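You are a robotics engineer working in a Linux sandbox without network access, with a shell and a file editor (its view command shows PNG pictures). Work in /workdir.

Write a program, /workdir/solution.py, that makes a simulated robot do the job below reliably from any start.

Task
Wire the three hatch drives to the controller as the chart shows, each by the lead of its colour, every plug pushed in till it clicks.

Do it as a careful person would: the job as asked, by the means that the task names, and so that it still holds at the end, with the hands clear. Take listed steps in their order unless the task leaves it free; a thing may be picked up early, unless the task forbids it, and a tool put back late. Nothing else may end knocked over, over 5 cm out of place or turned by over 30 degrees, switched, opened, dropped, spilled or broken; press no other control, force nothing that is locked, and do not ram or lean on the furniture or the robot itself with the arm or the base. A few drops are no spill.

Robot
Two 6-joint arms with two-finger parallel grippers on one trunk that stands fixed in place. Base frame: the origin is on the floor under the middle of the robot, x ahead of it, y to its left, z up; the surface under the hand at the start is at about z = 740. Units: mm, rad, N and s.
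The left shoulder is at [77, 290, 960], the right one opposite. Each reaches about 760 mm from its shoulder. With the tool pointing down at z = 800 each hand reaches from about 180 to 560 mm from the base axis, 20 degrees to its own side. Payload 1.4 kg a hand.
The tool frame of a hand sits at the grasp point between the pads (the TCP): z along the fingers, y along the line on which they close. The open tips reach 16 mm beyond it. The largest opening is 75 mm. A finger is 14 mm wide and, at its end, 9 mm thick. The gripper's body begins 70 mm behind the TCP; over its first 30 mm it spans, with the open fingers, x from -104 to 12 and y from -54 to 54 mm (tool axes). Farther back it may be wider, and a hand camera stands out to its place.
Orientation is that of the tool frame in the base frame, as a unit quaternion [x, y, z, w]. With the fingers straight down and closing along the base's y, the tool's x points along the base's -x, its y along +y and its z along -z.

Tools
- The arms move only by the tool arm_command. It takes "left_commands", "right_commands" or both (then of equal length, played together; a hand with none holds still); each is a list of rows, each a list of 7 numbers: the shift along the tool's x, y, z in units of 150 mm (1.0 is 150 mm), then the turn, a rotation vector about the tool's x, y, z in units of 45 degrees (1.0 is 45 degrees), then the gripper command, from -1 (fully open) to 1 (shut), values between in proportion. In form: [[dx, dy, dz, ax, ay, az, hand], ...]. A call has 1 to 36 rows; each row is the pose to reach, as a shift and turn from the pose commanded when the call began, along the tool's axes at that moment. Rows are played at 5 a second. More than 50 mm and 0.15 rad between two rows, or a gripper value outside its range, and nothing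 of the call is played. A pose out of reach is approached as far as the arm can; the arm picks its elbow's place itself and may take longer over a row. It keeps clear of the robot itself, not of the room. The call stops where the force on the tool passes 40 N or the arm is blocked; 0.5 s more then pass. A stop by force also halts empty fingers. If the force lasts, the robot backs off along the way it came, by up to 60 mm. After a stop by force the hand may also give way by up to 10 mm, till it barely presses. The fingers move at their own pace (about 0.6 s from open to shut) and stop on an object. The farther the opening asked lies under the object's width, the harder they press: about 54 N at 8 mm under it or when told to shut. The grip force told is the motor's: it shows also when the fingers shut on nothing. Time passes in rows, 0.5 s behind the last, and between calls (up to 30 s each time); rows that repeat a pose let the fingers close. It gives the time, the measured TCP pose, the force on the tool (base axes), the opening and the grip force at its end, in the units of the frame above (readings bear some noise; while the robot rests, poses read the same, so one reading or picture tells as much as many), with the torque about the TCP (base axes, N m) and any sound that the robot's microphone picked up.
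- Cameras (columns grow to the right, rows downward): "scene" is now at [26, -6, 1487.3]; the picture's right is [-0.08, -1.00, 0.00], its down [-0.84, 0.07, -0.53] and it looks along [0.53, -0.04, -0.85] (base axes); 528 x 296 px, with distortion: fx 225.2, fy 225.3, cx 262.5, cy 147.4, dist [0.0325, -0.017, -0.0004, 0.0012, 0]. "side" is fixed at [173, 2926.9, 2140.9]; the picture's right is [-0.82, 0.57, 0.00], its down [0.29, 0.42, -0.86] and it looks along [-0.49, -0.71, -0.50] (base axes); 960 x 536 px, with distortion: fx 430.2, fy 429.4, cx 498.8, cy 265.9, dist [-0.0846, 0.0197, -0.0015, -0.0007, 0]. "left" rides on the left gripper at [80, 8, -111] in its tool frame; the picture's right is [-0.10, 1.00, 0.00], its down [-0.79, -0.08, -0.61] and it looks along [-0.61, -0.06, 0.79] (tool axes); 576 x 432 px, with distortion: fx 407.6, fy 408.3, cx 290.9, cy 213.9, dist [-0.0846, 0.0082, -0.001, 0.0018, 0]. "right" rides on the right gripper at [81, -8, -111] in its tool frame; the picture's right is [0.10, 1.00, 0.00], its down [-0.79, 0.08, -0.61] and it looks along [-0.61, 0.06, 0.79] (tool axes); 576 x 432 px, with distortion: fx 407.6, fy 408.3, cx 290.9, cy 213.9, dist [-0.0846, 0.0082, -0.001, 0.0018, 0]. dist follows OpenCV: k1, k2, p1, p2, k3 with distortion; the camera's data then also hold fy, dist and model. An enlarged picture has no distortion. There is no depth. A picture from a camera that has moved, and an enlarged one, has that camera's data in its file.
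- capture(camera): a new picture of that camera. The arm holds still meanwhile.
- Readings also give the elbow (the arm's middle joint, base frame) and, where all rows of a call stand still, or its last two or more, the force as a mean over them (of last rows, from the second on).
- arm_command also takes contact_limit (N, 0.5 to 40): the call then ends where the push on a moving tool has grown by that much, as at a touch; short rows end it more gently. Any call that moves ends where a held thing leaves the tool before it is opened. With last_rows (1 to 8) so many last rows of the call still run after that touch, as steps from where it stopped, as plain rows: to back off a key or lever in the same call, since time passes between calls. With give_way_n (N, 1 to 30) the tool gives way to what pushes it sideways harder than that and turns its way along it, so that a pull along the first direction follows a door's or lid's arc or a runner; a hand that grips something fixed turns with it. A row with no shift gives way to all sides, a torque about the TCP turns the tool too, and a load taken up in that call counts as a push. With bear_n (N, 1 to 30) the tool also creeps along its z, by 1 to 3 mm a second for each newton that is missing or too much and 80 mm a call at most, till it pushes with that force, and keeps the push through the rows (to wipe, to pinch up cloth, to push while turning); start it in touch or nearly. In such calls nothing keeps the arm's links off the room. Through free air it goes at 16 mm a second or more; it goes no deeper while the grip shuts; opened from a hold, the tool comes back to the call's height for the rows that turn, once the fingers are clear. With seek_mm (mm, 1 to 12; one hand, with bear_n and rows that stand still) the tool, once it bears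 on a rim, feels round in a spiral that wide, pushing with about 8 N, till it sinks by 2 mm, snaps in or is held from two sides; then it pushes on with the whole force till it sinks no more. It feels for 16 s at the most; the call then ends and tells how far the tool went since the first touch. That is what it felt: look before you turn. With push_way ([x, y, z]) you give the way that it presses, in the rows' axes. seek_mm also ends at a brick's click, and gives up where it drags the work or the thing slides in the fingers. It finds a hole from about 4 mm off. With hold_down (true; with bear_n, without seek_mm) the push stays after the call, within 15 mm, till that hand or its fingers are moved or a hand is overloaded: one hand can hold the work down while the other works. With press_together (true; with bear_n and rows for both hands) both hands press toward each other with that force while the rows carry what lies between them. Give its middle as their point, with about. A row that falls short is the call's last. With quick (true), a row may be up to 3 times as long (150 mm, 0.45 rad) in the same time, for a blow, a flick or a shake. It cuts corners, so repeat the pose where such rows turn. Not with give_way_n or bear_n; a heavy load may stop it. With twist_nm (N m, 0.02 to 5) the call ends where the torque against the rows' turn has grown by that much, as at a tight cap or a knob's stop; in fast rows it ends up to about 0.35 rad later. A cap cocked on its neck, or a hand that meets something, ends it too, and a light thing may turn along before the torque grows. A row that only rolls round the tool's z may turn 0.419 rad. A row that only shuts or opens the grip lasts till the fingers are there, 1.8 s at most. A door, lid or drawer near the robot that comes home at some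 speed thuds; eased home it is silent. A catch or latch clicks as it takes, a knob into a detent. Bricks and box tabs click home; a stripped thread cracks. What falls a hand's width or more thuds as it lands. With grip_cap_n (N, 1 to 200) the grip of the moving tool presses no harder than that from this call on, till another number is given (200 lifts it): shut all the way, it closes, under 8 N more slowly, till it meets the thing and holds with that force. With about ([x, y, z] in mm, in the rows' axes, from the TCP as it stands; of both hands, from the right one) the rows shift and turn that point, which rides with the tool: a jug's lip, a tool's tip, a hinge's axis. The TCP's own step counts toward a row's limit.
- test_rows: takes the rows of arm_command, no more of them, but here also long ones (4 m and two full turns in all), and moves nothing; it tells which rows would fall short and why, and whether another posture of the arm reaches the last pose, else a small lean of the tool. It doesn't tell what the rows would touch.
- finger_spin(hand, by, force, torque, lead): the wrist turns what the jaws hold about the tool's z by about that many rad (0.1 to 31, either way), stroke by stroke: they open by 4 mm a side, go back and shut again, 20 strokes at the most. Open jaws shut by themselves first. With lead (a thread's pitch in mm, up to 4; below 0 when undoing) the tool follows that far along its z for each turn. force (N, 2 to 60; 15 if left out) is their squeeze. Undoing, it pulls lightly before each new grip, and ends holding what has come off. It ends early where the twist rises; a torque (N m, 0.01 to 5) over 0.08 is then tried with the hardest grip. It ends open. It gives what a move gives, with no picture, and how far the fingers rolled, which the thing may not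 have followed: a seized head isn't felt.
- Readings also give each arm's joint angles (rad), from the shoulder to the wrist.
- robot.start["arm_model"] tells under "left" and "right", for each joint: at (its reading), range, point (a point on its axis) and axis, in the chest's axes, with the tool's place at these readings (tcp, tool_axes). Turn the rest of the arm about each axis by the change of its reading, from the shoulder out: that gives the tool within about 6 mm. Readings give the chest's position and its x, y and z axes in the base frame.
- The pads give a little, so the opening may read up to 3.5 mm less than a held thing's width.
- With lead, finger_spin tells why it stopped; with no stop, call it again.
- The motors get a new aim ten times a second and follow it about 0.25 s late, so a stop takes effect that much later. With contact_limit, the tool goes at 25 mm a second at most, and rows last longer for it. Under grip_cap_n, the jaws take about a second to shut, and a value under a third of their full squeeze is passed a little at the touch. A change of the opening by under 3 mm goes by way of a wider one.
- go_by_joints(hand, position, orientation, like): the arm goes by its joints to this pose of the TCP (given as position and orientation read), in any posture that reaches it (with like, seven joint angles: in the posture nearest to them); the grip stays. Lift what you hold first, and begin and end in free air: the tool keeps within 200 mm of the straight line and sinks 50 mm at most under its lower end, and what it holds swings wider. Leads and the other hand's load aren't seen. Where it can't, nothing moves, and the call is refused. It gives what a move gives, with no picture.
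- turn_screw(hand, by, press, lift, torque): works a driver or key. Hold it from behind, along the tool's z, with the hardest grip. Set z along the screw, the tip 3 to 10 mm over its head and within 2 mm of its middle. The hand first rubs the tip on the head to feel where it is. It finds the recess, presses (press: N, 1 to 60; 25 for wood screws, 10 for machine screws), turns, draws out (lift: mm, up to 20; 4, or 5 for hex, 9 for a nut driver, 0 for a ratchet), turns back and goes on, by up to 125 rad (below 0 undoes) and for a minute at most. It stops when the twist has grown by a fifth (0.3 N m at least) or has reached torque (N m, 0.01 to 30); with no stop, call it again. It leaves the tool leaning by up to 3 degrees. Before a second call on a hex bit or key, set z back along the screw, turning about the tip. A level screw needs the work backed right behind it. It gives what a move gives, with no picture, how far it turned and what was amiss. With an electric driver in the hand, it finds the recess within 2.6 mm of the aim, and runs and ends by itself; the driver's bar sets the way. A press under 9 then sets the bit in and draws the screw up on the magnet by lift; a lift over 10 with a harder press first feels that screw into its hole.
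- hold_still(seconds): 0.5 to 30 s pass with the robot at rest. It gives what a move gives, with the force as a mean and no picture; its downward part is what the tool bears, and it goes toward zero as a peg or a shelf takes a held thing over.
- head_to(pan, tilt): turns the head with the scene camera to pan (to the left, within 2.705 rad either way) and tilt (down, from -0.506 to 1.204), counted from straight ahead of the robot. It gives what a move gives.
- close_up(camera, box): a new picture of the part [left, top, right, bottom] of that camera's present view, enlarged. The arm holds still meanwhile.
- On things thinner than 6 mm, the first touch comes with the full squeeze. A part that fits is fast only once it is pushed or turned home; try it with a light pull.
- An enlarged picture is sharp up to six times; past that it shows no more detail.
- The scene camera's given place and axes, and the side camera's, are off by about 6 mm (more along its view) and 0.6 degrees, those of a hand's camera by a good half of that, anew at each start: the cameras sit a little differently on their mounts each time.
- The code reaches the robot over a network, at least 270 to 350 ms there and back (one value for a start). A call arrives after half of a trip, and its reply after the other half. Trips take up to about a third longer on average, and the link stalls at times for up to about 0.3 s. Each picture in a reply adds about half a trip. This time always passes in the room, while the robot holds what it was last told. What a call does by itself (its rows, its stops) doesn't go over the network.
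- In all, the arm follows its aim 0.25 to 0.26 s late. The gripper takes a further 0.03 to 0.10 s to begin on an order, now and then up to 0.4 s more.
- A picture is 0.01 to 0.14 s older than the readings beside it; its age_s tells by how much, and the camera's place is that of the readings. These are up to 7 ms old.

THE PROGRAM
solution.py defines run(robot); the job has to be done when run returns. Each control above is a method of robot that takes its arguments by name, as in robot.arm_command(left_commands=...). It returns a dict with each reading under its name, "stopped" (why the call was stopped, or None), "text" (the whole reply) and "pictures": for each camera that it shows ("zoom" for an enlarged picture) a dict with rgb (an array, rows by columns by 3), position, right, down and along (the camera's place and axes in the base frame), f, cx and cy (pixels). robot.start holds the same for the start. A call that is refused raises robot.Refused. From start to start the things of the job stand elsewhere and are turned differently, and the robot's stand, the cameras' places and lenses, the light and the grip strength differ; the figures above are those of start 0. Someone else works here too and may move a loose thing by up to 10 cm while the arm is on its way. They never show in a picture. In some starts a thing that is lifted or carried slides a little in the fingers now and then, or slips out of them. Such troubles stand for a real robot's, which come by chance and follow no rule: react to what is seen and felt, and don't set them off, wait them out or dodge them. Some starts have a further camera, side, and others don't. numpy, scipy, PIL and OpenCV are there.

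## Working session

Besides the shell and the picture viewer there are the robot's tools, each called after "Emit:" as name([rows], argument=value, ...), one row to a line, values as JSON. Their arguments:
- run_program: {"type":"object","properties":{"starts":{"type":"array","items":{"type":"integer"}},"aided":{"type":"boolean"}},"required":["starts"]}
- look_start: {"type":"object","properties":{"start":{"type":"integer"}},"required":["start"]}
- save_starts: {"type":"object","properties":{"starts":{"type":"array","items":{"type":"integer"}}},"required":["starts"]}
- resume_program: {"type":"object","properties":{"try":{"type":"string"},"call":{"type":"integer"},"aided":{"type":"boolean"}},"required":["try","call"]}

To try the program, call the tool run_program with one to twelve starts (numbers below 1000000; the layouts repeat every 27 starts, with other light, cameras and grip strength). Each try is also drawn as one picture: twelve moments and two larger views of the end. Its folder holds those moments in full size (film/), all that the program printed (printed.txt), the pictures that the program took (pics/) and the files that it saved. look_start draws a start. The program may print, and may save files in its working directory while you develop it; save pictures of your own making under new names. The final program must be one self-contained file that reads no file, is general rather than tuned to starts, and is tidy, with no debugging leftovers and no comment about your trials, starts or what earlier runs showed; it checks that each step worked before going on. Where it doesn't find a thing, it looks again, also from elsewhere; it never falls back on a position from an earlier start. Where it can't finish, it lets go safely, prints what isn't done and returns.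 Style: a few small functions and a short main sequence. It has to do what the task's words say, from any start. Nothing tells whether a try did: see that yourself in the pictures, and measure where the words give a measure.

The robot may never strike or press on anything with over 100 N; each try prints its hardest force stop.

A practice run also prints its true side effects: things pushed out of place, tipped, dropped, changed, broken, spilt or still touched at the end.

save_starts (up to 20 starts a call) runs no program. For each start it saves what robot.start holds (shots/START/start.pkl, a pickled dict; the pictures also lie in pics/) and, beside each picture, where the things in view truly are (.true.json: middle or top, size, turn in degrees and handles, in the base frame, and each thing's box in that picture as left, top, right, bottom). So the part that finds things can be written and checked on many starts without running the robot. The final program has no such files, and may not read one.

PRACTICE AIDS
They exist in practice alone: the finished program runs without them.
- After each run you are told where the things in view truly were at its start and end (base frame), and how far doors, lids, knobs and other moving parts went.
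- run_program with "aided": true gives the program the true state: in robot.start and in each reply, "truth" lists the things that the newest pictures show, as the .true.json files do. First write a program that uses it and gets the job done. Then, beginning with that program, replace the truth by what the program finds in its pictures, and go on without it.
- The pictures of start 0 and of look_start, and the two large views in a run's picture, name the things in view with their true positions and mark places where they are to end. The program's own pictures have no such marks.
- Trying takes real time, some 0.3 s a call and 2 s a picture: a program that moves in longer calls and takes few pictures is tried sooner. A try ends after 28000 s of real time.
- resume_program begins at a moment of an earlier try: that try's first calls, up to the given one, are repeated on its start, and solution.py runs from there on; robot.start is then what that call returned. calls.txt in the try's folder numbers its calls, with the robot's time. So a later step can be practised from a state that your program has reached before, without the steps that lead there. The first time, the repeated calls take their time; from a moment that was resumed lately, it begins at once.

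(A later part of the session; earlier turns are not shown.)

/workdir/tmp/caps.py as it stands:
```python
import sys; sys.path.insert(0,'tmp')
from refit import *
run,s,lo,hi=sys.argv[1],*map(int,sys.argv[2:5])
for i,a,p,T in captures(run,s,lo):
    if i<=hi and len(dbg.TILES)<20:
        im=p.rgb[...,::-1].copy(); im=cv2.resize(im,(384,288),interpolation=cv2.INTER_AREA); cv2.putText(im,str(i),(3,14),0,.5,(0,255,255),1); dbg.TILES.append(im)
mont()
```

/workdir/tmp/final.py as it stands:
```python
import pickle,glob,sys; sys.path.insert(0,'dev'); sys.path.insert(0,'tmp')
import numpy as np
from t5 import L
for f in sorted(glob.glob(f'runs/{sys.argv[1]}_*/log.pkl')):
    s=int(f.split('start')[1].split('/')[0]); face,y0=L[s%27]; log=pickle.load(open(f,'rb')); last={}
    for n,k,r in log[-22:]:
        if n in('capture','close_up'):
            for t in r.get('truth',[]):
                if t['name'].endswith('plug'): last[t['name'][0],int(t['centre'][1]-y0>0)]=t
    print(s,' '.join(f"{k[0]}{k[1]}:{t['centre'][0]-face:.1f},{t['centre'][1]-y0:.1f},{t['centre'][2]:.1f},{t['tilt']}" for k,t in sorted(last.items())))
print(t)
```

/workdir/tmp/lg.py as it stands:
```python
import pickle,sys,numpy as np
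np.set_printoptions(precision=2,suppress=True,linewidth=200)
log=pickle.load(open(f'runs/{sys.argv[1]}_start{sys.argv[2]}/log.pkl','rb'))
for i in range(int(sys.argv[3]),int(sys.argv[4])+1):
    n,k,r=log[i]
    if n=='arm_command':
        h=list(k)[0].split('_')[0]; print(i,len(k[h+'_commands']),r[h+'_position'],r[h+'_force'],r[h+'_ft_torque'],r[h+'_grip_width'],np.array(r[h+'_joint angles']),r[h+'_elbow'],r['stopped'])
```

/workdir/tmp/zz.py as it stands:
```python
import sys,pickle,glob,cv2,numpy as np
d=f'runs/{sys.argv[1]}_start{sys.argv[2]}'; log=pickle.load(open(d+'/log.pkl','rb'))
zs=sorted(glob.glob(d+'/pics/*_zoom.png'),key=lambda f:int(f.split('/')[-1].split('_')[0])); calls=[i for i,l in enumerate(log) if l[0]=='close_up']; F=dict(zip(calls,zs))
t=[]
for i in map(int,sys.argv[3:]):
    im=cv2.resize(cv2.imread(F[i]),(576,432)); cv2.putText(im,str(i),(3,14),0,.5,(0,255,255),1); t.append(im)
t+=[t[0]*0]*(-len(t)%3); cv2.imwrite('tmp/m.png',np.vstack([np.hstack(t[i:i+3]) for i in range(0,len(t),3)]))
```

```bash
cd /workdir && cp dev/final_038.py solution.py; grep -n -B12 -A6 -E "force on the tool|passed|40 N" runs/040_start116/trace.txt | cut -c1-220; echo; grep -n -B12 -A3 TROUBLE runs/040_start108/trace.txt | cut -c1-200; python3 tmp/final.py 040 | head -4; grep -h "check" runs/040_*/trace.txt | awk '{for(i=1;i<=NF;i++) if($i=="standoff") printf "%s ", $(i+1)}'
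```

```text
126-174 red drive 1 seek
127-176  found [391.2 422.5 747.4] 90.8  T[397 415 747] 90
128-178  found [391.  420.9 747.4] 90.5  T[397 415 747] 90
129-178 yellow drive 2 seek
130-180  found [383.5 328.9 747.4] 95.4  T[389 326 747] 90
131-180 yellow drive 2 try plug_in t 469.6
132-183   roll -0.3 [np.float64(0.59), np.float64(0.58), np.float64(0.56), np.float64(0.37)]
133-183  hover (40, 0, 0, 0) [381.  330.5 747. ] 95.1 tilt [2. 0.] 0.59 T[389 326 747] 90
134-184    mv 0 [ 4.9  3.2 -0.8] [ 0.2 -1.4  0.8]
135-185    mv 1 [3.3 1.3 0.9] [ 0.1 -0.7  0.2]
136-186    mv 2 [1.8 0.7 0.3] [ 0.  -0.2  0.1]
137-187  down [ 0.9  0.9 -0.5]
138:188    ! stopped in row 1 (left hand): the force on the tool passed its limit at 40 N (the readings are from after the stop); the commanded pose is now the measured one
139-188  width 15.4
140-188 TROUBLE the fingers did not close squarely on the plug
141-190 yellow drive 2 seek
142-192  found [381.3 344.1 747.4] 94.6  T[387 339 747] 90
143-194  found [380.1 342.  747.4] 94.5  T[387 339 747] 90
144-194 yellow drive 2 try plug_in t 503.6

28- 62  pressed [-12.7   3.4  -0.1] ['heard: snap'] [-1.9, -0.8, -2.8]
29- 62  second 
30- 65 red controller B seek
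31- 67  found [ 316.5 -358.8  747.1] -94.6  T[ 316 -357  747] 90
32- 67 yellow controller C seek
33- 69  found [ 518.  -196.4  747.1] -88.8  T[ 519 -194  748] 90
34- 69 yellow controller C try take_lead t 189.8
35- 69  take (4, -2.0, 0, -10, 0, 8) [6.7 5. ] [ 514.7 -198.4  760.8]
36- 72   centre 2.0 8.2
37- 73    mv 0 [ 0.1 -0.1  2.4] [-0.1 -0.4  0. ]
38- 74  down [ 2.1 -1.6 12.6]
39- 75  width 0.2
40: 75 TROUBLE the fingers missed the lead
41- 77 yellow controller C seek
42- 79  found [ 519.4 -196.   747.1] -87.8  T[ 520 -194  747] 90
43- 81  found [ 519.7 -197.7  746.8] -87.6  T[ 520 -194  747] 90
108 b0:-16.0,-100.0,782.0,90 b1:-16.0,90.0,782.0,90 r0:-16.0,-164.0,782.0,90 r1:-17.0,379.0,782.0,90 y0:-16.0,-230.0,782.0,91 y1:-16.0,235.0,782.0,90
112 b0:-16.0,-100.0,782.0,90 b1:-16.0,90.0,782.0,90 r0:-17.0,-163.0,782.0,90 r1:-16.0,379.0,782.0,90 y0:-16.0,-230.0,782.0,90 y1:-16.0,235.0,782.0,90
116 b0:-16.0,-100.0,782.0,90 b1:-16.0,90.0,782.0,90 r0:-17.0,-163.0,782.0,90 r1:-17.0,379.0,782.0,89 y0:-16.0,-230.0,782.0,89 y1:-16.0,235.0,782.0,90
148 b0:-16.0,-100.0,782.0,90 b1:-16.0,90.0,782.0,90 r0:-17.0,-163.0,782.0,90 r1:-17.0,380.0,782.0,90 y0:-16.0,-230.0,782.0,90 y1:-17.0,235.0,782.0,91
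15.42 15.32 15.23 15.20 15.04 15.25 14.92 15.57 15.26 15.44 15.18 15.00 15.15 15.49 15.28 15.47 14.94 15.30 15.32 15.55 15.42 15.33 15.19 15.20 
```

```bash
cd /workdir && python3 tmp/lg.py 040 116 184 190; python3 tmp/zz.py 040 116 180 183 192 194; python3 tmp/lg.py 040 108 72 76
```

```text
184 5 [394.6, 313.2, 772.7] [1.1, -0.8, 1.6] [-0.04, 0.1, 0.0] 25.4 [0.19 0.61 0.   1.98 0.73 2.27 1.98] [223.5, 266.7, 1180.6] None
185 5 [393.0, 311.2, 774.2] [1.4, -0.1, 2.0] [0.0, 0.08, 0.0] 25.4 [0.2  0.6  0.   1.98 0.75 2.27 1.97] [227.2, 265.3, 1179.2] None
186 5 [391.5, 310.6, 773.6] [0.5, 0.8, 2.1] [-0.02, 0.03, 0.0] 25.4 [0.2  0.61 0.   1.98 0.75 2.26 1.97] [227.2, 265.3, 1179.2] None
187 5 [390.5, 310.8, 756.0] [0.6, 0.1, 1.0] [-0.03, 0.05, -0.01] 25.4 [0.2  0.65 0.   1.99 0.7  2.26 1.97] [237.7, 264.4, 1171.6] None
188 1 [389.5, 310.7, 759.4] [0.6, -1.7, -0.2] [-0.05, -0.29, -0.13] 15.4 [0.2  0.64 0.   1.99 0.7  2.27 1.97] [236.8, 264.9, 1170.3] stopped in row 1 (left hand): the force on the tool passed its limit at 40 N (the readings are from after the stop); the commanded pose is now the measured one
189 1 [389.8, 311.1, 759.2] [0.2, 0.3, 0.0] [0.02, -0.04, -0.02] 28.0 [0.2  0.64 0.   1.99 0.7  2.27 1.97] [233.9, 265.9, 1170.4] None
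190 8 [370.8, 312.2, 846.8] [-0.3, 0.5, -2.1] [0.03, -0.02, -0.03] 28.0 [0.2  0.38 0.   1.99 0.99 2.27 1.97] [176.9, 274.8, 1205.4] None
73 5 [516.8, -199.1, 779.1] [-0.6, 1.9, 1.5] [0.01, 0.05, -0.03] 29.3 [0.14 0.78 0.   1.58 0.65 1.59 1.88] [261.9, -272.7, 1147.1] None
74 5 [518.8, -200.6, 772.3] [-3.3, -0.3, 8.9] [-0.04, 0.04, -0.01] 29.3 [0.13 0.79 0.   1.59 0.62 1.59 1.87] [264.9, -272.6, 1144.6] None
75 1 [517.9, -199.9, 768.4] [-2.7, 0.5, 6.7] [-0.05, 0.08, -0.03] 0.2 [0.13 0.8  0.   1.59 0.61 1.59 1.87] [269.7, -273.1, 1145.5] None
76 1 [516.0, -201.1, 760.1] [0.5, 0.5, 0.9] [0.03, 0.11, -0.02] 28.0 [0.13 0.82 0.   1.59 0.61 1.59 1.87] [271.0, -272.9, 1138.5] NoneTraceback (most recent call last):
  File "/workdir/tmp/zz.py", line 6, in <module>
    im=cv2.resize(cv2.imread(F[i]),(576,432)); cv2.putText(im,str(i),(3,14),0,.5,(0,255,255),1); t.append(im)
                             ~^^^
KeyError: 180
```

View /workdir/tmp/m.png

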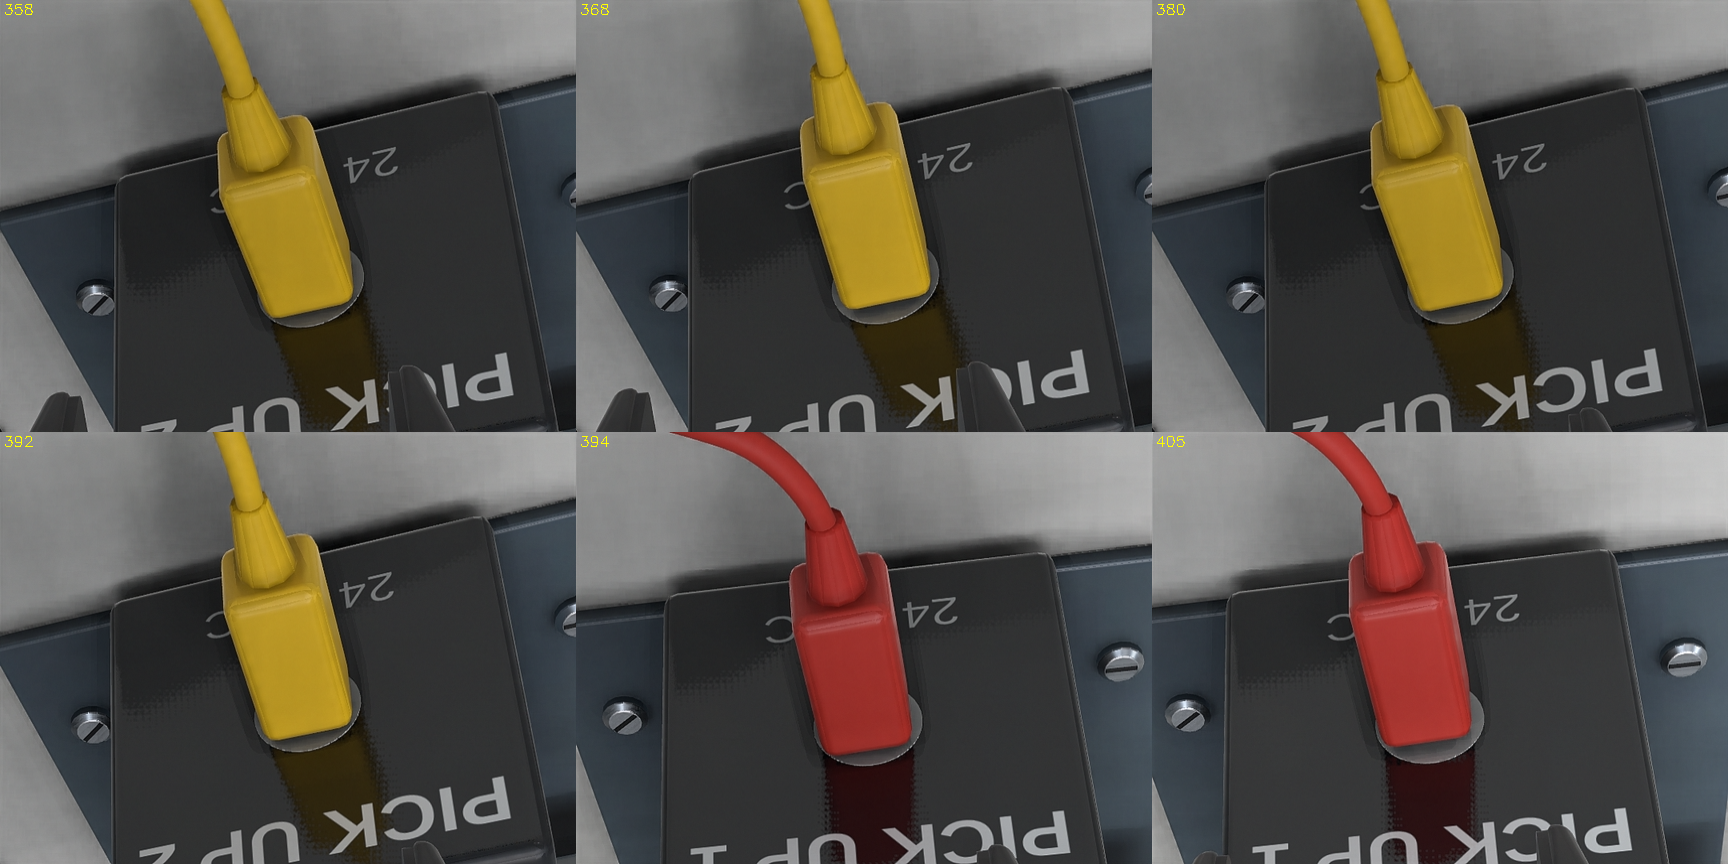

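```bash
cd /workdir && python3 tmp/zz.py 040 116 183 && cp tmp/m.png tmp/m1.png; python3 tmp/caps.py 040 116 179 195
```

```text
(no output)
```

View /workdir/tmp/m1.png

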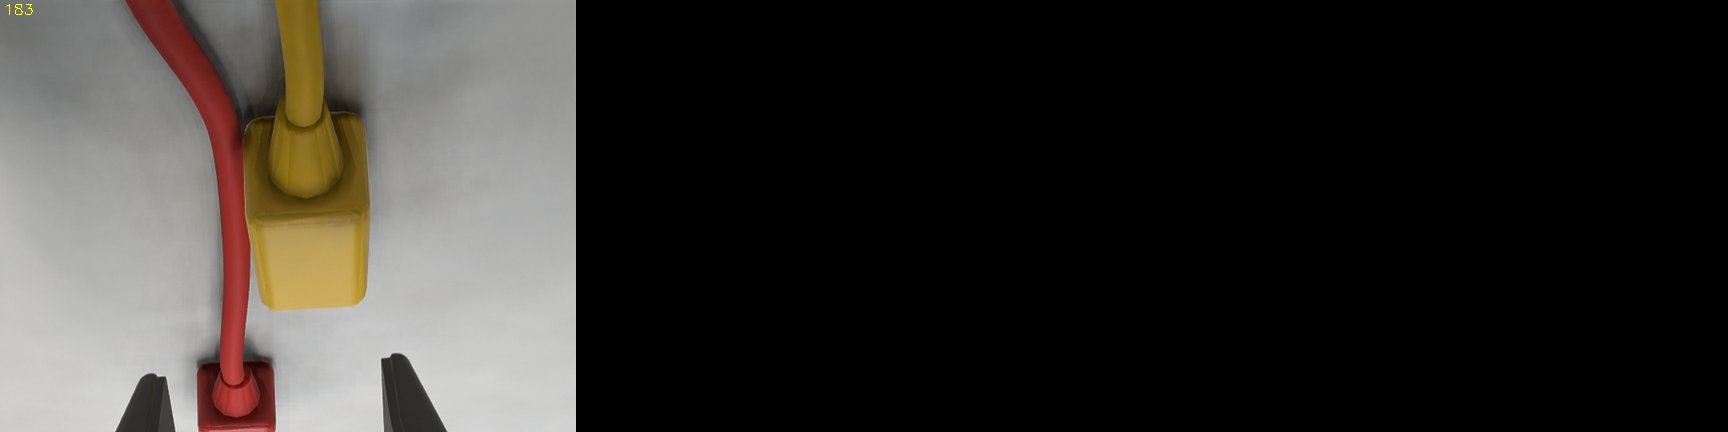

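```bash
cd /workdir && cmp solution.py dev/final_038.py && cmp solution.py runs/039_start136/solution.py && echo same; python3 -c "print([(s,s%27) for s in (2021,2023,2024,5004,7009,9015,12002,15023,20011,31025,45016,77024)])"
```

```text
same
[(2021, 23), (2023, 25), (2024, 26), (5004, 9), (7009, 16), (9015, 24), (12002, 14), (15023, 11), (20011, 4), (31025, 2), (45016, 7), (77024, 20)]
```

Emit:
run_program(starts=[2021,2023,2024,5004,7009,9015,12002,15023,20011,31025,45016,77024])

```text
start 2021: the program ran to its end; ended at 667 s after 275 calls; force stops 0; side effects: none; picture: runs/041_start2021/film.png
truly, at the start (base frame, mm): red lead middle [413.0, 32.0, 743.0]; red plug middle [407.0, 336.0, 747.0], turned 119.0 degrees; red plug middle [413.0, -272.0, 747.0], turned -167.0 degrees; yellow lead middle [326.0, -39.0, 744.0]; yellow plug middle [331.0, 259.0, 747.0], turned -74.0 degrees; yellow plug middle [339.0, -340.0, 747.0], turned -179.0 degrees; blue lead middle [351.0, -25.0, 743.0]; blue plug middle [420.0, 268.0, 747.0], turned -91.0 degrees; blue plug middle [278.0, -319.0, 747.0], turned -147.0 degrees
truly, at the end (base frame, mm): red lead middle [386.0, 7.0, 770.0]; red plug middle [433.0, 279.0, 782.0], turned -93.0 degrees; red plug middle [434.0, -264.0, 782.0], turned -100.0 degrees; yellow lead middle [339.0, -98.0, 754.0]; yellow plug middle [434.0, 135.0, 782.0], turned 16.0 degrees; yellow plug middle [433.0, -330.0, 782.0], turned -24.0 degrees; blue lead middle [285.0, -105.0, 765.0]; blue plug middle [433.0, -9.0, 782.0], turned 87.0 degrees; blue plug middle [434.0, -200.0, 782.0], turned -89.0 degrees; wiring chart middle [713.0, -306.0, 873.0], turned -82.0 degrees
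All six plugs clicked home.

start 2023: the program ran to its end; ended at 655 s after 265 calls; force stops 0; side effects: none; picture: runs/041_start2023/film.png
truly, at the start (base frame, mm): red lead middle [410.0, -113.0, 744.0]; red plug middle [382.0, 187.0, 747.0], turned -56.0 degrees; red plug middle [420.0, -411.0, 747.0], turned 107.0 degrees; yellow lead middle [437.0, -172.0, 744.0]; yellow plug middle [498.0, 126.0, 747.0], turned -116.0 degrees; yellow plug middle [378.0, -470.0, 747.0], turned 75.0 degrees; blue lead middle [486.0, -26.0, 743.0]; blue plug middle [444.0, 274.0, 747.0], turned 46.0 degrees; blue plug middle [524.0, -327.0, 747.0], turned 68.0 degrees
truly, at the end (base frame, mm): red lead middle [481.0, -42.0, 780.0]; red plug middle [533.0, 229.0, 782.0], turned -93.0 degrees; red plug middle [534.0, -313.0, 782.0], turned -92.0 degrees; yellow lead middle [437.0, -146.0, 754.0]; yellow plug middle [534.0, 86.0, 782.0], turned -70.0 degrees; yellow plug middle [534.0, -380.0, 782.0], turned 26.0 degrees; blue lead middle [452.0, -79.0, 757.0]; blue plug middle [534.0, -60.0, 782.0], turned -143.0 degrees; blue plug middle [534.0, -250.0, 782.0], turned 105.0 degrees
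red plug for controller B: the plug needs a new grip
yellow plug for drive 2: the plug needs a new grip
All six plugs clicked home.

start 2024: the program ran to its end; ended at 613 s after 260 calls; force stops 0; side effects: none; picture: runs/041_start2024/film.png
truly, at the start (base frame, mm): red lead middle [310.0, 4.0, 743.0]; red plug middle [287.0, 307.0, 747.0], turned 177.0 degrees; red plug middle [328.0, -299.0, 747.0], turned -149.0 degrees; yellow lead middle [236.0, -36.0, 743.0]; yellow plug middle [240.0, 268.0, 747.0], turned -47.0 degrees; yellow plug middle [237.0, -340.0, 747.0], turned 129.0 degrees; blue lead middle [391.0, -57.0, 743.0]; blue plug middle [356.0, 245.0, 747.0], turned -55.0 degrees; blue plug middle [421.0, -359.0, 747.0], turned -117.0 degrees; wiring chart middle [715.0, -293.0, 873.0], turned -93.0 degrees
truly, at the end (base frame, mm): red lead middle [378.0, 108.0, 773.0]; red plug middle [434.0, 379.0, 782.0], turned -88.0 degrees; red plug middle [433.0, -163.0, 782.0], turned 144.0 degrees; yellow lead middle [361.0, 11.0, 763.0]; yellow plug middle [434.0, 235.0, 782.0], turned -102.0 degrees; yellow plug middle [433.0, -230.0, 782.0], turned 21.0 degrees; blue lead middle [277.0, -7.0, 758.0]; blue plug middle [434.0, 90.0, 782.0], turned 131.0 degrees; blue plug middle [433.0, -101.0, 782.0], turned 71.0 degrees; wiring chart middle [715.0, -293.0, 873.0], turned -93.0 degrees
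All six plugs clicked home.

start 5004: the program ran to its end; ended at 687 s after 289 calls; force stops 0; side effects: none; picture: runs/041_start5004/film.png
truly, at the start (base frame, mm): red lead middle [388.0, -6.0, 743.0]; red plug middle [421.0, 295.0, 748.0], turned -103.0 degrees; red plug middle [371.0, -309.0, 747.0], turned 93.0 degrees; yellow lead middle [423.0, 84.0, 743.0]; yellow plug middle [383.0, 386.0, 747.0], turned -142.0 degrees; yellow plug middle [466.0, -216.0, 747.0], turned -168.0 degrees; blue lead middle [452.0, 20.0, 743.0]; blue plug middle [443.0, 324.0, 747.0], turned 178.0 degrees; blue plug middle [456.0, -283.0, 747.0], turned -92.0 degrees
truly, at the end (base frame, mm): red lead middle [433.0, 103.0, 764.0]; red plug middle [483.0, 379.0, 782.0], turned -88.0 degrees; red plug middle [483.0, -163.0, 782.0], turned 131.0 degrees; yellow lead middle [412.0, 22.0, 759.0]; yellow plug middle [484.0, 235.0, 782.0], turned -144.0 degrees; yellow plug middle [484.0, -229.0, 782.0], turned -130.0 degrees; blue lead middle [372.0, 2.0, 767.0]; blue plug middle [483.0, 91.0, 782.0], turned 19.0 degrees; blue plug middle [483.0, -101.0, 782.0], turned 59.0 degrees
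blue plug for drive 3: the plug needs a new grip
All six plugs clicked home.

start 7009: the program ran to its end; ended at 599 s after 253 calls; force stops 0; side effects: none; picture: runs/041_start7009/film.png
truly, at the start (base frame, mm): red lead middle [430.0, -83.0, 744.0]; red plug middle [380.0, 215.0, 747.0], turned -59.0 degrees; red plug middle [469.0, -382.0, 747.0], turned -102.0 degrees; yellow lead middle [364.0, -52.0, 744.0]; yellow plug middle [310.0, 243.0, 747.0], turned -53.0 degrees; yellow plug middle [404.0, -351.0, 747.0], turned 178.0 degrees; blue lead middle [391.0, 18.0, 743.0]; blue plug middle [438.0, 315.0, 747.0], turned -109.0 degrees; blue plug middle [323.0, -278.0, 747.0], turned -140.0 degrees
truly, at the end (base frame, mm): red lead middle [433.0, 59.0, 773.0]; red plug middle [484.0, 330.0, 782.0], turned -87.0 degrees; yellow lead middle [388.0, -50.0, 756.0]; yellow plug middle [484.0, 185.0, 782.0], turned -169.0 degrees; yellow plug middle [483.0, -280.0, 782.0], turned 26.0 degrees; blue lead middle [404.0, -6.0, 753.0]; blue plug middle [484.0, -150.0, 782.0], turned 91.0 degrees
All six plugs clicked home.

start 9015: the program ran to its end; ended at 570 s after 242 calls; force stops 0; side effects: none; picture: runs/041_start9015/film.png
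truly, at the start (base frame, mm): red lead middle [348.0, -26.0, 743.0]; red plug middle [412.0, 271.0, 747.0], turned 96.0 degrees; red plug middle [278.0, -322.0, 747.0], turned 111.0 degrees; yellow lead middle [281.0, 73.0, 743.0]; yellow plug middle [336.0, 372.0, 747.0], turned -56.0 degrees; yellow plug middle [232.0, -227.0, 747.0], turned 119.0 degrees; blue lead middle [347.0, -11.0, 744.0]; blue plug middle [359.0, 291.0, 747.0], turned -123.0 degrees; blue plug middle [333.0, -313.0, 747.0], turned -1.0 degrees; wiring chart middle [697.0, -275.0, 873.0], turned -88.0 degrees
truly, at the end (base frame, mm): red lead middle [377.0, 58.0, 769.0]; red plug middle [434.0, 329.0, 782.0], turned -87.0 degrees; red plug middle [433.0, -213.0, 782.0], turned 127.0 degrees; yellow lead middle [335.0, -48.0, 761.0]; yellow plug middle [434.0, 185.0, 782.0], turned -105.0 degrees; yellow plug middle [433.0, -280.0, 782.0], turned -30.0 degrees; blue lead middle [361.0, -31.0, 759.0]; blue plug middle [434.0, 40.0, 782.0], turned -92.0 degrees; blue plug middle [434.0, -150.0, 782.0], turned -158.0 degrees; wiring chart middle [697.0, -275.0, 873.0], turned -88.0 degrees
All six plugs clicked home.

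start 12002: the program ran to its end; ended at 684 s after 284 calls; force stops 0; side effects: none; picture: runs/041_start12002/film.png
truly, at the start (base frame, mm): red lead middle [349.0, -32.0, 744.0]; red plug middle [419.0, 256.0, 747.0], turned 26.0 degrees; red plug middle [306.0, -325.0, 747.0], turned -119.0 degrees; yellow lead middle [360.0, 60.0, 743.0]; yellow plug middle [363.0, 357.0, 747.0], turned 24.0 degrees; yellow plug middle [362.0, -242.0, 747.0], turned 102.0 degrees; blue lead middle [465.0, 110.0, 743.0]; blue plug middle [448.0, 413.0, 747.0], turned -59.0 degrees; blue plug middle [477.0, -194.0, 747.0], turned -121.0 degrees
truly, at the end (base frame, mm): red lead middle [439.0, 108.0, 762.0]; red plug middle [484.0, 379.0, 782.0], turned -85.0 degrees; red plug middle [483.0, -164.0, 782.0], turned -116.0 degrees; yellow lead middle [389.0, 8.0, 754.0]; yellow plug middle [484.0, 235.0, 782.0], turned -118.0 degrees; yellow plug middle [483.0, -229.0, 782.0], turned -127.0 degrees; blue lead middle [400.0, 58.0, 765.0]; blue plug middle [484.0, 90.0, 782.0], turned -119.0 degrees; blue plug middle [484.0, -100.0, 782.0], turned -89.0 degrees
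All six plugs clicked home.

start 15023: the program ran to its end; ended at 858 s after 338 calls; force stops 0; side effects: none; picture: runs/041_start15023/film.png
truly, at the start (base frame, mm): red lead middle [386.0, 37.0, 743.0]; red plug middle [387.0, -263.0, 747.0], turned -151.0 degrees; yellow lead middle [246.0, -164.0, 743.0]; yellow plug middle [272.0, 138.0, 747.0], turned -51.0 degrees; blue lead middle [414.0, -81.0, 744.0]; blue plug middle [410.0, 217.0, 747.0], turned -89.0 degrees; blue plug middle [377.0, -364.0, 747.0], turned -55.0 degrees
truly, at the end (base frame, mm): red lead middle [383.0, 7.0, 761.0]; red plug middle [433.0, 279.0, 782.0], turned -84.0 degrees; red plug middle [433.0, -263.0, 782.0], turned -113.0 degrees; yellow lead middle [335.0, -99.0, 758.0]; yellow plug middle [434.0, -330.0, 782.0], turned -51.0 degrees; blue lead middle [358.0, -98.0, 761.0]; blue plug middle [433.0, -9.0, 782.0], turned 116.0 degrees; blue plug middle [434.0, -200.0, 782.0], turned 51.0 degrees; wiring chart middle [695.0, -375.0, 873.0], turned -97.0 degrees
red plug for controller B: the plug needs a new grip
red plug for drive 1: the plug needs a new grip
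red plug for drive 1: the plug needs a new grip
All six plugs clicked home.

start 20011: the program ran to its end; ended at 657 s after 268 calls; force stops 0; side effects: none; picture: runs/041_start20011/film.png
truly, at the start (base frame, mm): red lead middle [283.0, -90.0, 743.0]; red plug middle [336.0, 209.0, 747.0], turned 162.0 degrees; red plug middle [225.0, -388.0, 747.0], turned -163.0 degrees; yellow lead middle [354.0, -112.0, 743.0]; yellow plug middle [412.0, 185.0, 747.0], turned -164.0 degrees; yellow plug middle [292.0, -406.0, 747.0], turned -122.0 degrees; blue lead middle [383.0, 21.0, 744.0]; blue plug middle [381.0, 316.0, 747.0], turned -76.0 degrees; blue plug middle [360.0, -257.0, 747.0], turned -60.0 degrees; wiring chart middle [709.0, -329.0, 873.0], turned -89.0 degrees
truly, at the end (base frame, mm): red lead middle [382.0, 57.0, 777.0]; red plug middle [433.0, 329.0, 782.0], turned -105.0 degrees; red plug middle [434.0, -214.0, 782.0], turned -101.0 degrees; yellow lead middle [338.0, -47.0, 754.0]; yellow plug middle [433.0, 185.0, 782.0], turned -149.0 degrees; yellow plug middle [434.0, -280.0, 782.0], turned -12.0 degrees; blue lead middle [278.0, -47.0, 757.0]; blue plug middle [433.0, 40.0, 782.0], turned 146.0 degrees; blue plug middle [433.0, -150.0, 782.0], turned 26.0 degrees; wiring chart middle [709.0, -329.0, 873.0], turned -89.0 degrees
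All six plugs clicked home.

start 31025: the program ran to its end; ended at 563 s after 239 calls; force stops 0; side effects: none; picture: runs/041_start31025/film.png
truly, at the start (base frame, mm): red lead middle [369.0, -100.0, 745.0]; red plug middle [371.0, 196.0, 747.0], turned -111.0 degrees; red plug middle [325.0, -381.0, 748.0], turned -119.0 degrees; yellow lead middle [352.0, -44.0, 744.0]; yellow plug middle [280.0, 242.0, 747.0], turned -35.0 degrees; yellow plug middle [370.0, -339.0, 747.0], turned 68.0 degrees; blue lead middle [433.0, -41.0, 743.0]; blue plug middle [431.0, 263.0, 747.0], turned -62.0 degrees; blue plug middle [430.0, -344.0, 747.0], turned -124.0 degrees
truly, at the end (base frame, mm): red lead middle [434.0, 56.0, 766.0]; red plug middle [484.0, 329.0, 782.0], turned -82.0 degrees; red plug middle [483.0, -213.0, 782.0], turned -104.0 degrees; yellow lead middle [389.0, -48.0, 755.0]; yellow plug middle [484.0, 185.0, 782.0], turned 155.0 degrees; yellow plug middle [484.0, -280.0, 782.0], turned 42.0 degrees; blue lead middle [438.0, -43.0, 767.0]; blue plug middle [484.0, 40.0, 782.0], turned 89.0 degrees; blue plug middle [483.0, -150.0, 783.0], turned 7.0 degrees
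All six plugs clicked home.

start 45016: the program ran to its end; ended at 863 s after 337 calls; force stops 0; side effects: none; picture: runs/041_start45016/film.png
truly, at the start (base frame, mm): red lead middle [406.0, -29.0, 743.0]; red plug middle [375.0, 269.0, 747.0], turned -87.0 degrees; red plug middle [426.0, -330.0, 747.0], turned -122.0 degrees; yellow lead middle [331.0, -166.0, 743.0]; yellow plug middle [317.0, 137.0, 747.0], turned -93.0 degrees; yellow plug middle [352.0, -469.0, 747.0], turned -78.0 degrees; blue lead middle [374.0, -153.0, 743.0]; blue plug middle [356.0, 147.0, 747.0], turned -82.0 degrees; blue plug middle [416.0, -450.0, 747.0], turned -90.0 degrees
truly, at the end (base frame, mm): red lead middle [487.0, -43.0, 772.0]; red plug middle [534.0, 229.0, 782.0], turned -85.0 degrees; red plug middle [534.0, -314.0, 782.0], turned -94.0 degrees; yellow lead middle [313.0, -366.0, 659.0]; yellow plug middle [534.0, -380.0, 782.0], turned -58.0 degrees; blue lead middle [378.0, -154.0, 756.0]; blue plug middle [533.0, -59.0, 782.0], turned -128.0 degrees; blue plug middle [534.0, -250.0, 782.0], turned -140.0 degrees
blue plug for controller A: the plug needs a new grip
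yellow plug for drive 2: not found
yellow plug for drive 2: not found
yellow plug for drive 2: not found
yellow plug for drive 2: not found
Not done: yellow lead to drive 2

start 77024: the program ran to its end; ended at 666 s after 277 calls; force stops 0; side effects: none; picture: runs/041_start77024/film.png
truly, at the start (base frame, mm): red lead middle [366.0, -159.0, 744.0]; red plug middle [392.0, 129.0, 747.0], turned -11.0 degrees; red plug middle [440.0, -447.0, 747.0], turned 180.0 degrees; yellow lead middle [396.0, -162.0, 743.0]; yellow plug middle [437.0, 137.0, 747.0], turned -131.0 degrees; yellow plug middle [360.0, -462.0, 747.0], turned -87.0 degrees; blue lead middle [476.0, -59.0, 743.0]; blue plug middle [467.0, 244.0, 747.0], turned -60.0 degrees; blue plug middle [479.0, -363.0, 747.0], turned -122.0 degrees
truly, at the end (base frame, mm): red lead middle [481.0, -43.0, 777.0]; red plug middle [533.0, 229.0, 782.0], turned -102.0 degrees; red plug middle [534.0, -314.0, 782.0], turned -130.0 degrees; yellow lead middle [438.0, -147.0, 754.0]; yellow plug middle [533.0, 85.0, 783.0], turned 161.0 degrees; blue lead middle [388.0, -122.0, 755.0]; blue plug middle [534.0, -60.0, 782.0], turned 72.0 degrees; blue plug middle [534.0, -250.0, 782.0], turned -21.0 degrees
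blue plug for controller A: the plug needs a new grip
blue plug for controller A: the plug needs a new grip
yellow plug for controller C: the plug needs a new grip
All six plugs clicked home.
```

```bash
cd /workdir; cat runs/041_start45016/printed.txt; ls runs/041_start45016/pics/*.png | xargs -n1 basename | tr '\n' ' '; cat > tmp/allp.py <<'EOF'
import sys,glob,cv2,numpy as np,os
run,start,lo,hi=sys.argv[1],sys.argv[2],int(sys.argv[3]),int(sys.argv[4]); kinds=sys.argv[5].split(',') if len(sys.argv)>5 else ['left','right','zoom']
fs=[f for f in sorted(glob.glob(f'runs/{run}_start{start}/pics/*.png')) if lo<=int(os.path.basename(f).split('_')[0])<=hi and os.path.basename(f)[:-4].split('_')[1] in kinds]
t=[]
for f in fs:
    im=cv2.resize(cv2.imread(f),(384,288),interpolation=cv2.INTER_AREA); cv2.putText(im,os.path.basename(f)[:-4],(3,14),0,.5,(0,255,255),1); t.append(im)
t+=[t[0]*0]*(-len(t)%5); cv2.imwrite('tmp/m.png',np.vstack([np.hstack(t[i:i+5]) for i in range(0,len(t),5)])); print(len(fs))
EOF
```

```text
blue plug for controller A: the plug needs a new grip
yellow plug for drive 2: not found
yellow plug for drive 2: not found
yellow plug for drive 2: not found
yellow plug for drive 2: not found
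Not done: yellow lead to drive 2
000_left.png 000_right.png 000_scene.png 000_side.png 004_left.png 006_left.png 009_left.png 012_left.png 014_left.png 017_left.png 020_left.png 023_left.png 027_right.png 029_right.png 032_right.png 035_right.png 037_right.png 041_right.png 044_right.png 047_right.png 051_zoom.png 053_right.png 056_right.png 059_right.png 063_zoom.png 071_zoom.png 072_zoom.png 074_zoom.png 086_right.png 090_zoom.png 099_zoom.png 100_zoom.png 102_zoom.png 103_zoom.png 116_left.png 118_left.png 120_left.png 124_left.png 137_left.png 141_zoom.png 148_zoom.png 149_zoom.png 153_zoom.png 154_zoom.png 167_right.png 169_right.png 172_zoom.png 181_zoom.png 182_zoom.png 185_zoom.png 186_zoom.png 198_right.png 201_zoom.png 209_zoom.png 210_zoom.png 212_zoom.png 213_zoom.png 225_left.png 227_left.png 230_left.png 232_left.png 234_left.png 236_left.png 238_left.png 240_left.png 243_left.png 245_left.png 247_left.png 249_left.png 253_zoom.png 261_zoom.png 262_zoom.png 267_zoom.png 268_zoom.png 278_zoom.png 281_zoom.png 283_zoom.png 286_zoom.png 288_zoom.png 290_left.png 292_left.png 295_left.png 297_left.png 299_left.png 301_left.png 303_left.png 305_left.png 308_left.png 311_zoom.png 313_zoom.png 315_zoom.png 318_zoom.png 321_zoom.png 323_left.png 325_left.png 327_left.png 329_left.png 331_left.png 333_left.png 335_left.png 338_left.png 340_left.png 343_zoom.png 345_zoom.png 347_zoom.png 350_zoom.png 353_zoom.png 355_left.png 357_left.png 359_left.png 361_left.png 363_left.png 365_left.png 367_left.png 370_left.png 372_left.png 376_zoom.png 378_zoom.png 380_zoom.png 383_zoom.png 386_zoom.png 
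```

View /workdir/runs/041_start45016/film.png

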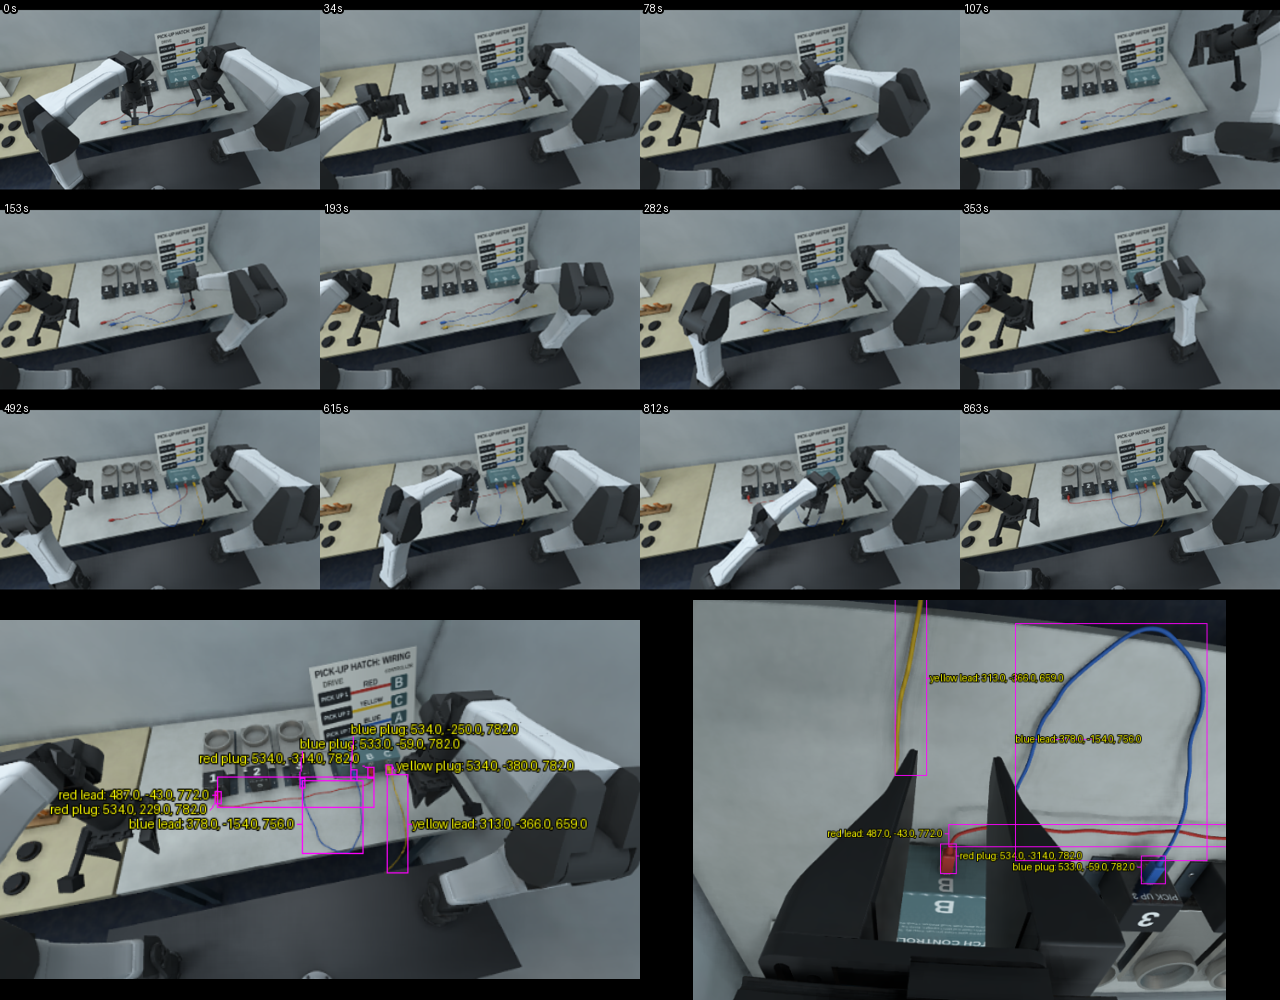

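```bash
cd /workdir && python3 tmp/allp.py 041 45016 53 232 left,right; ls runs/041_start45016/film
```

```text
16
00_0s.png
01_34s.png
02_78s.png
03_107s.png
04_153s.png
05_193s.png
06_282s.png
07_353s.png
08_492s.png
09_615s.png
10_812s.png
11_863s.png
```

View /workdir/tmp/m.png

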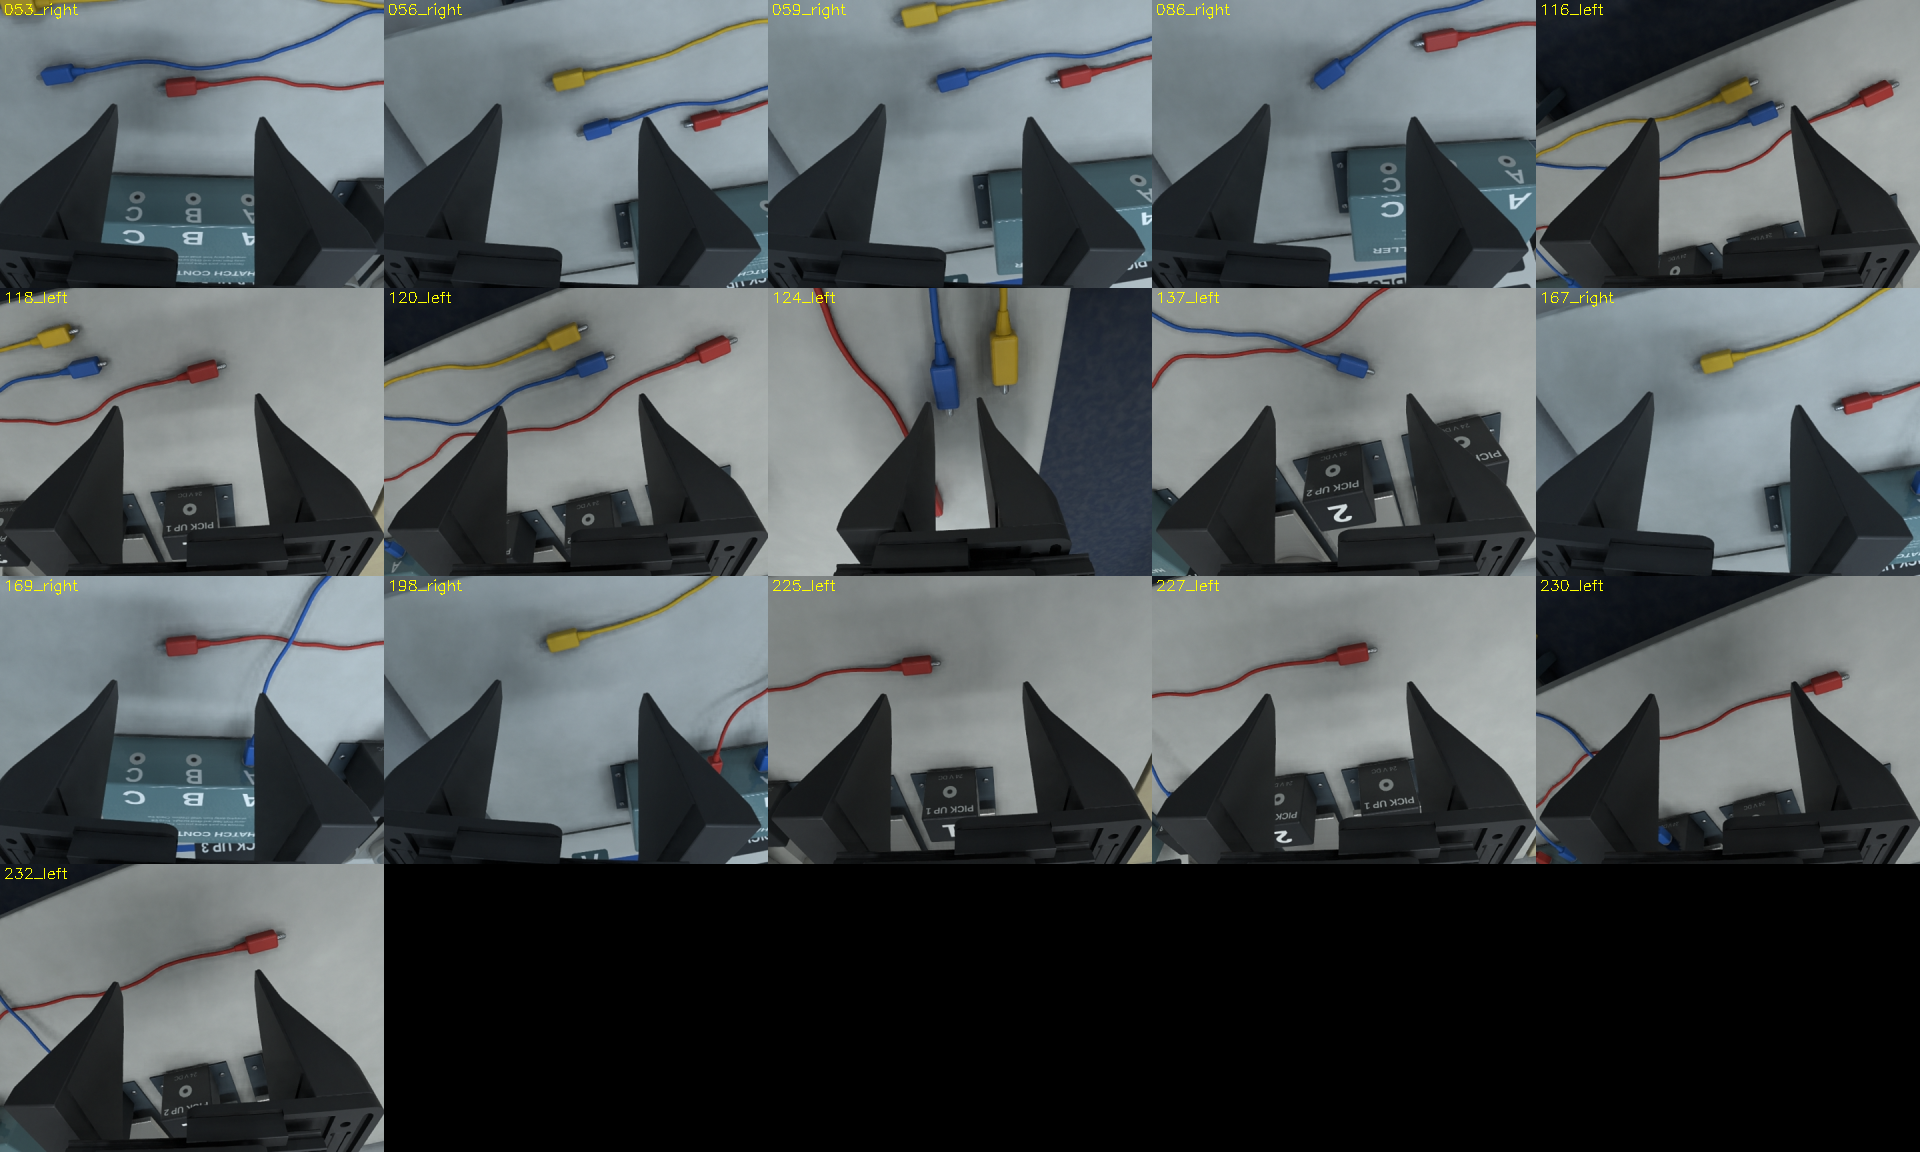

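```bash
cd /workdir && python3 - <<'EOF'
import cv2,numpy as np,glob
fs=sorted(glob.glob('runs/041_start45016/film/*.png'))
ims=[cv2.imread(fs[i]) for i in (3,5,6,7,8,11)]
print(ims[0].shape)
h,w=ims[0].shape[:2]
ims=[cv2.resize(i[int(h*.35):int(h*.95),int(w*.25):int(w*.8)],None,fx=900/(w*.55),fy=900/(w*.55),interpolation=cv2.INTER_CUBIC) for i in ims]
cv2.imwrite('tmp/m.png',np.vstack([np.hstack(ims[i:i+2]) for i in (0,2,4)]))
EOF
```

```text
(400, 640, 3)
```

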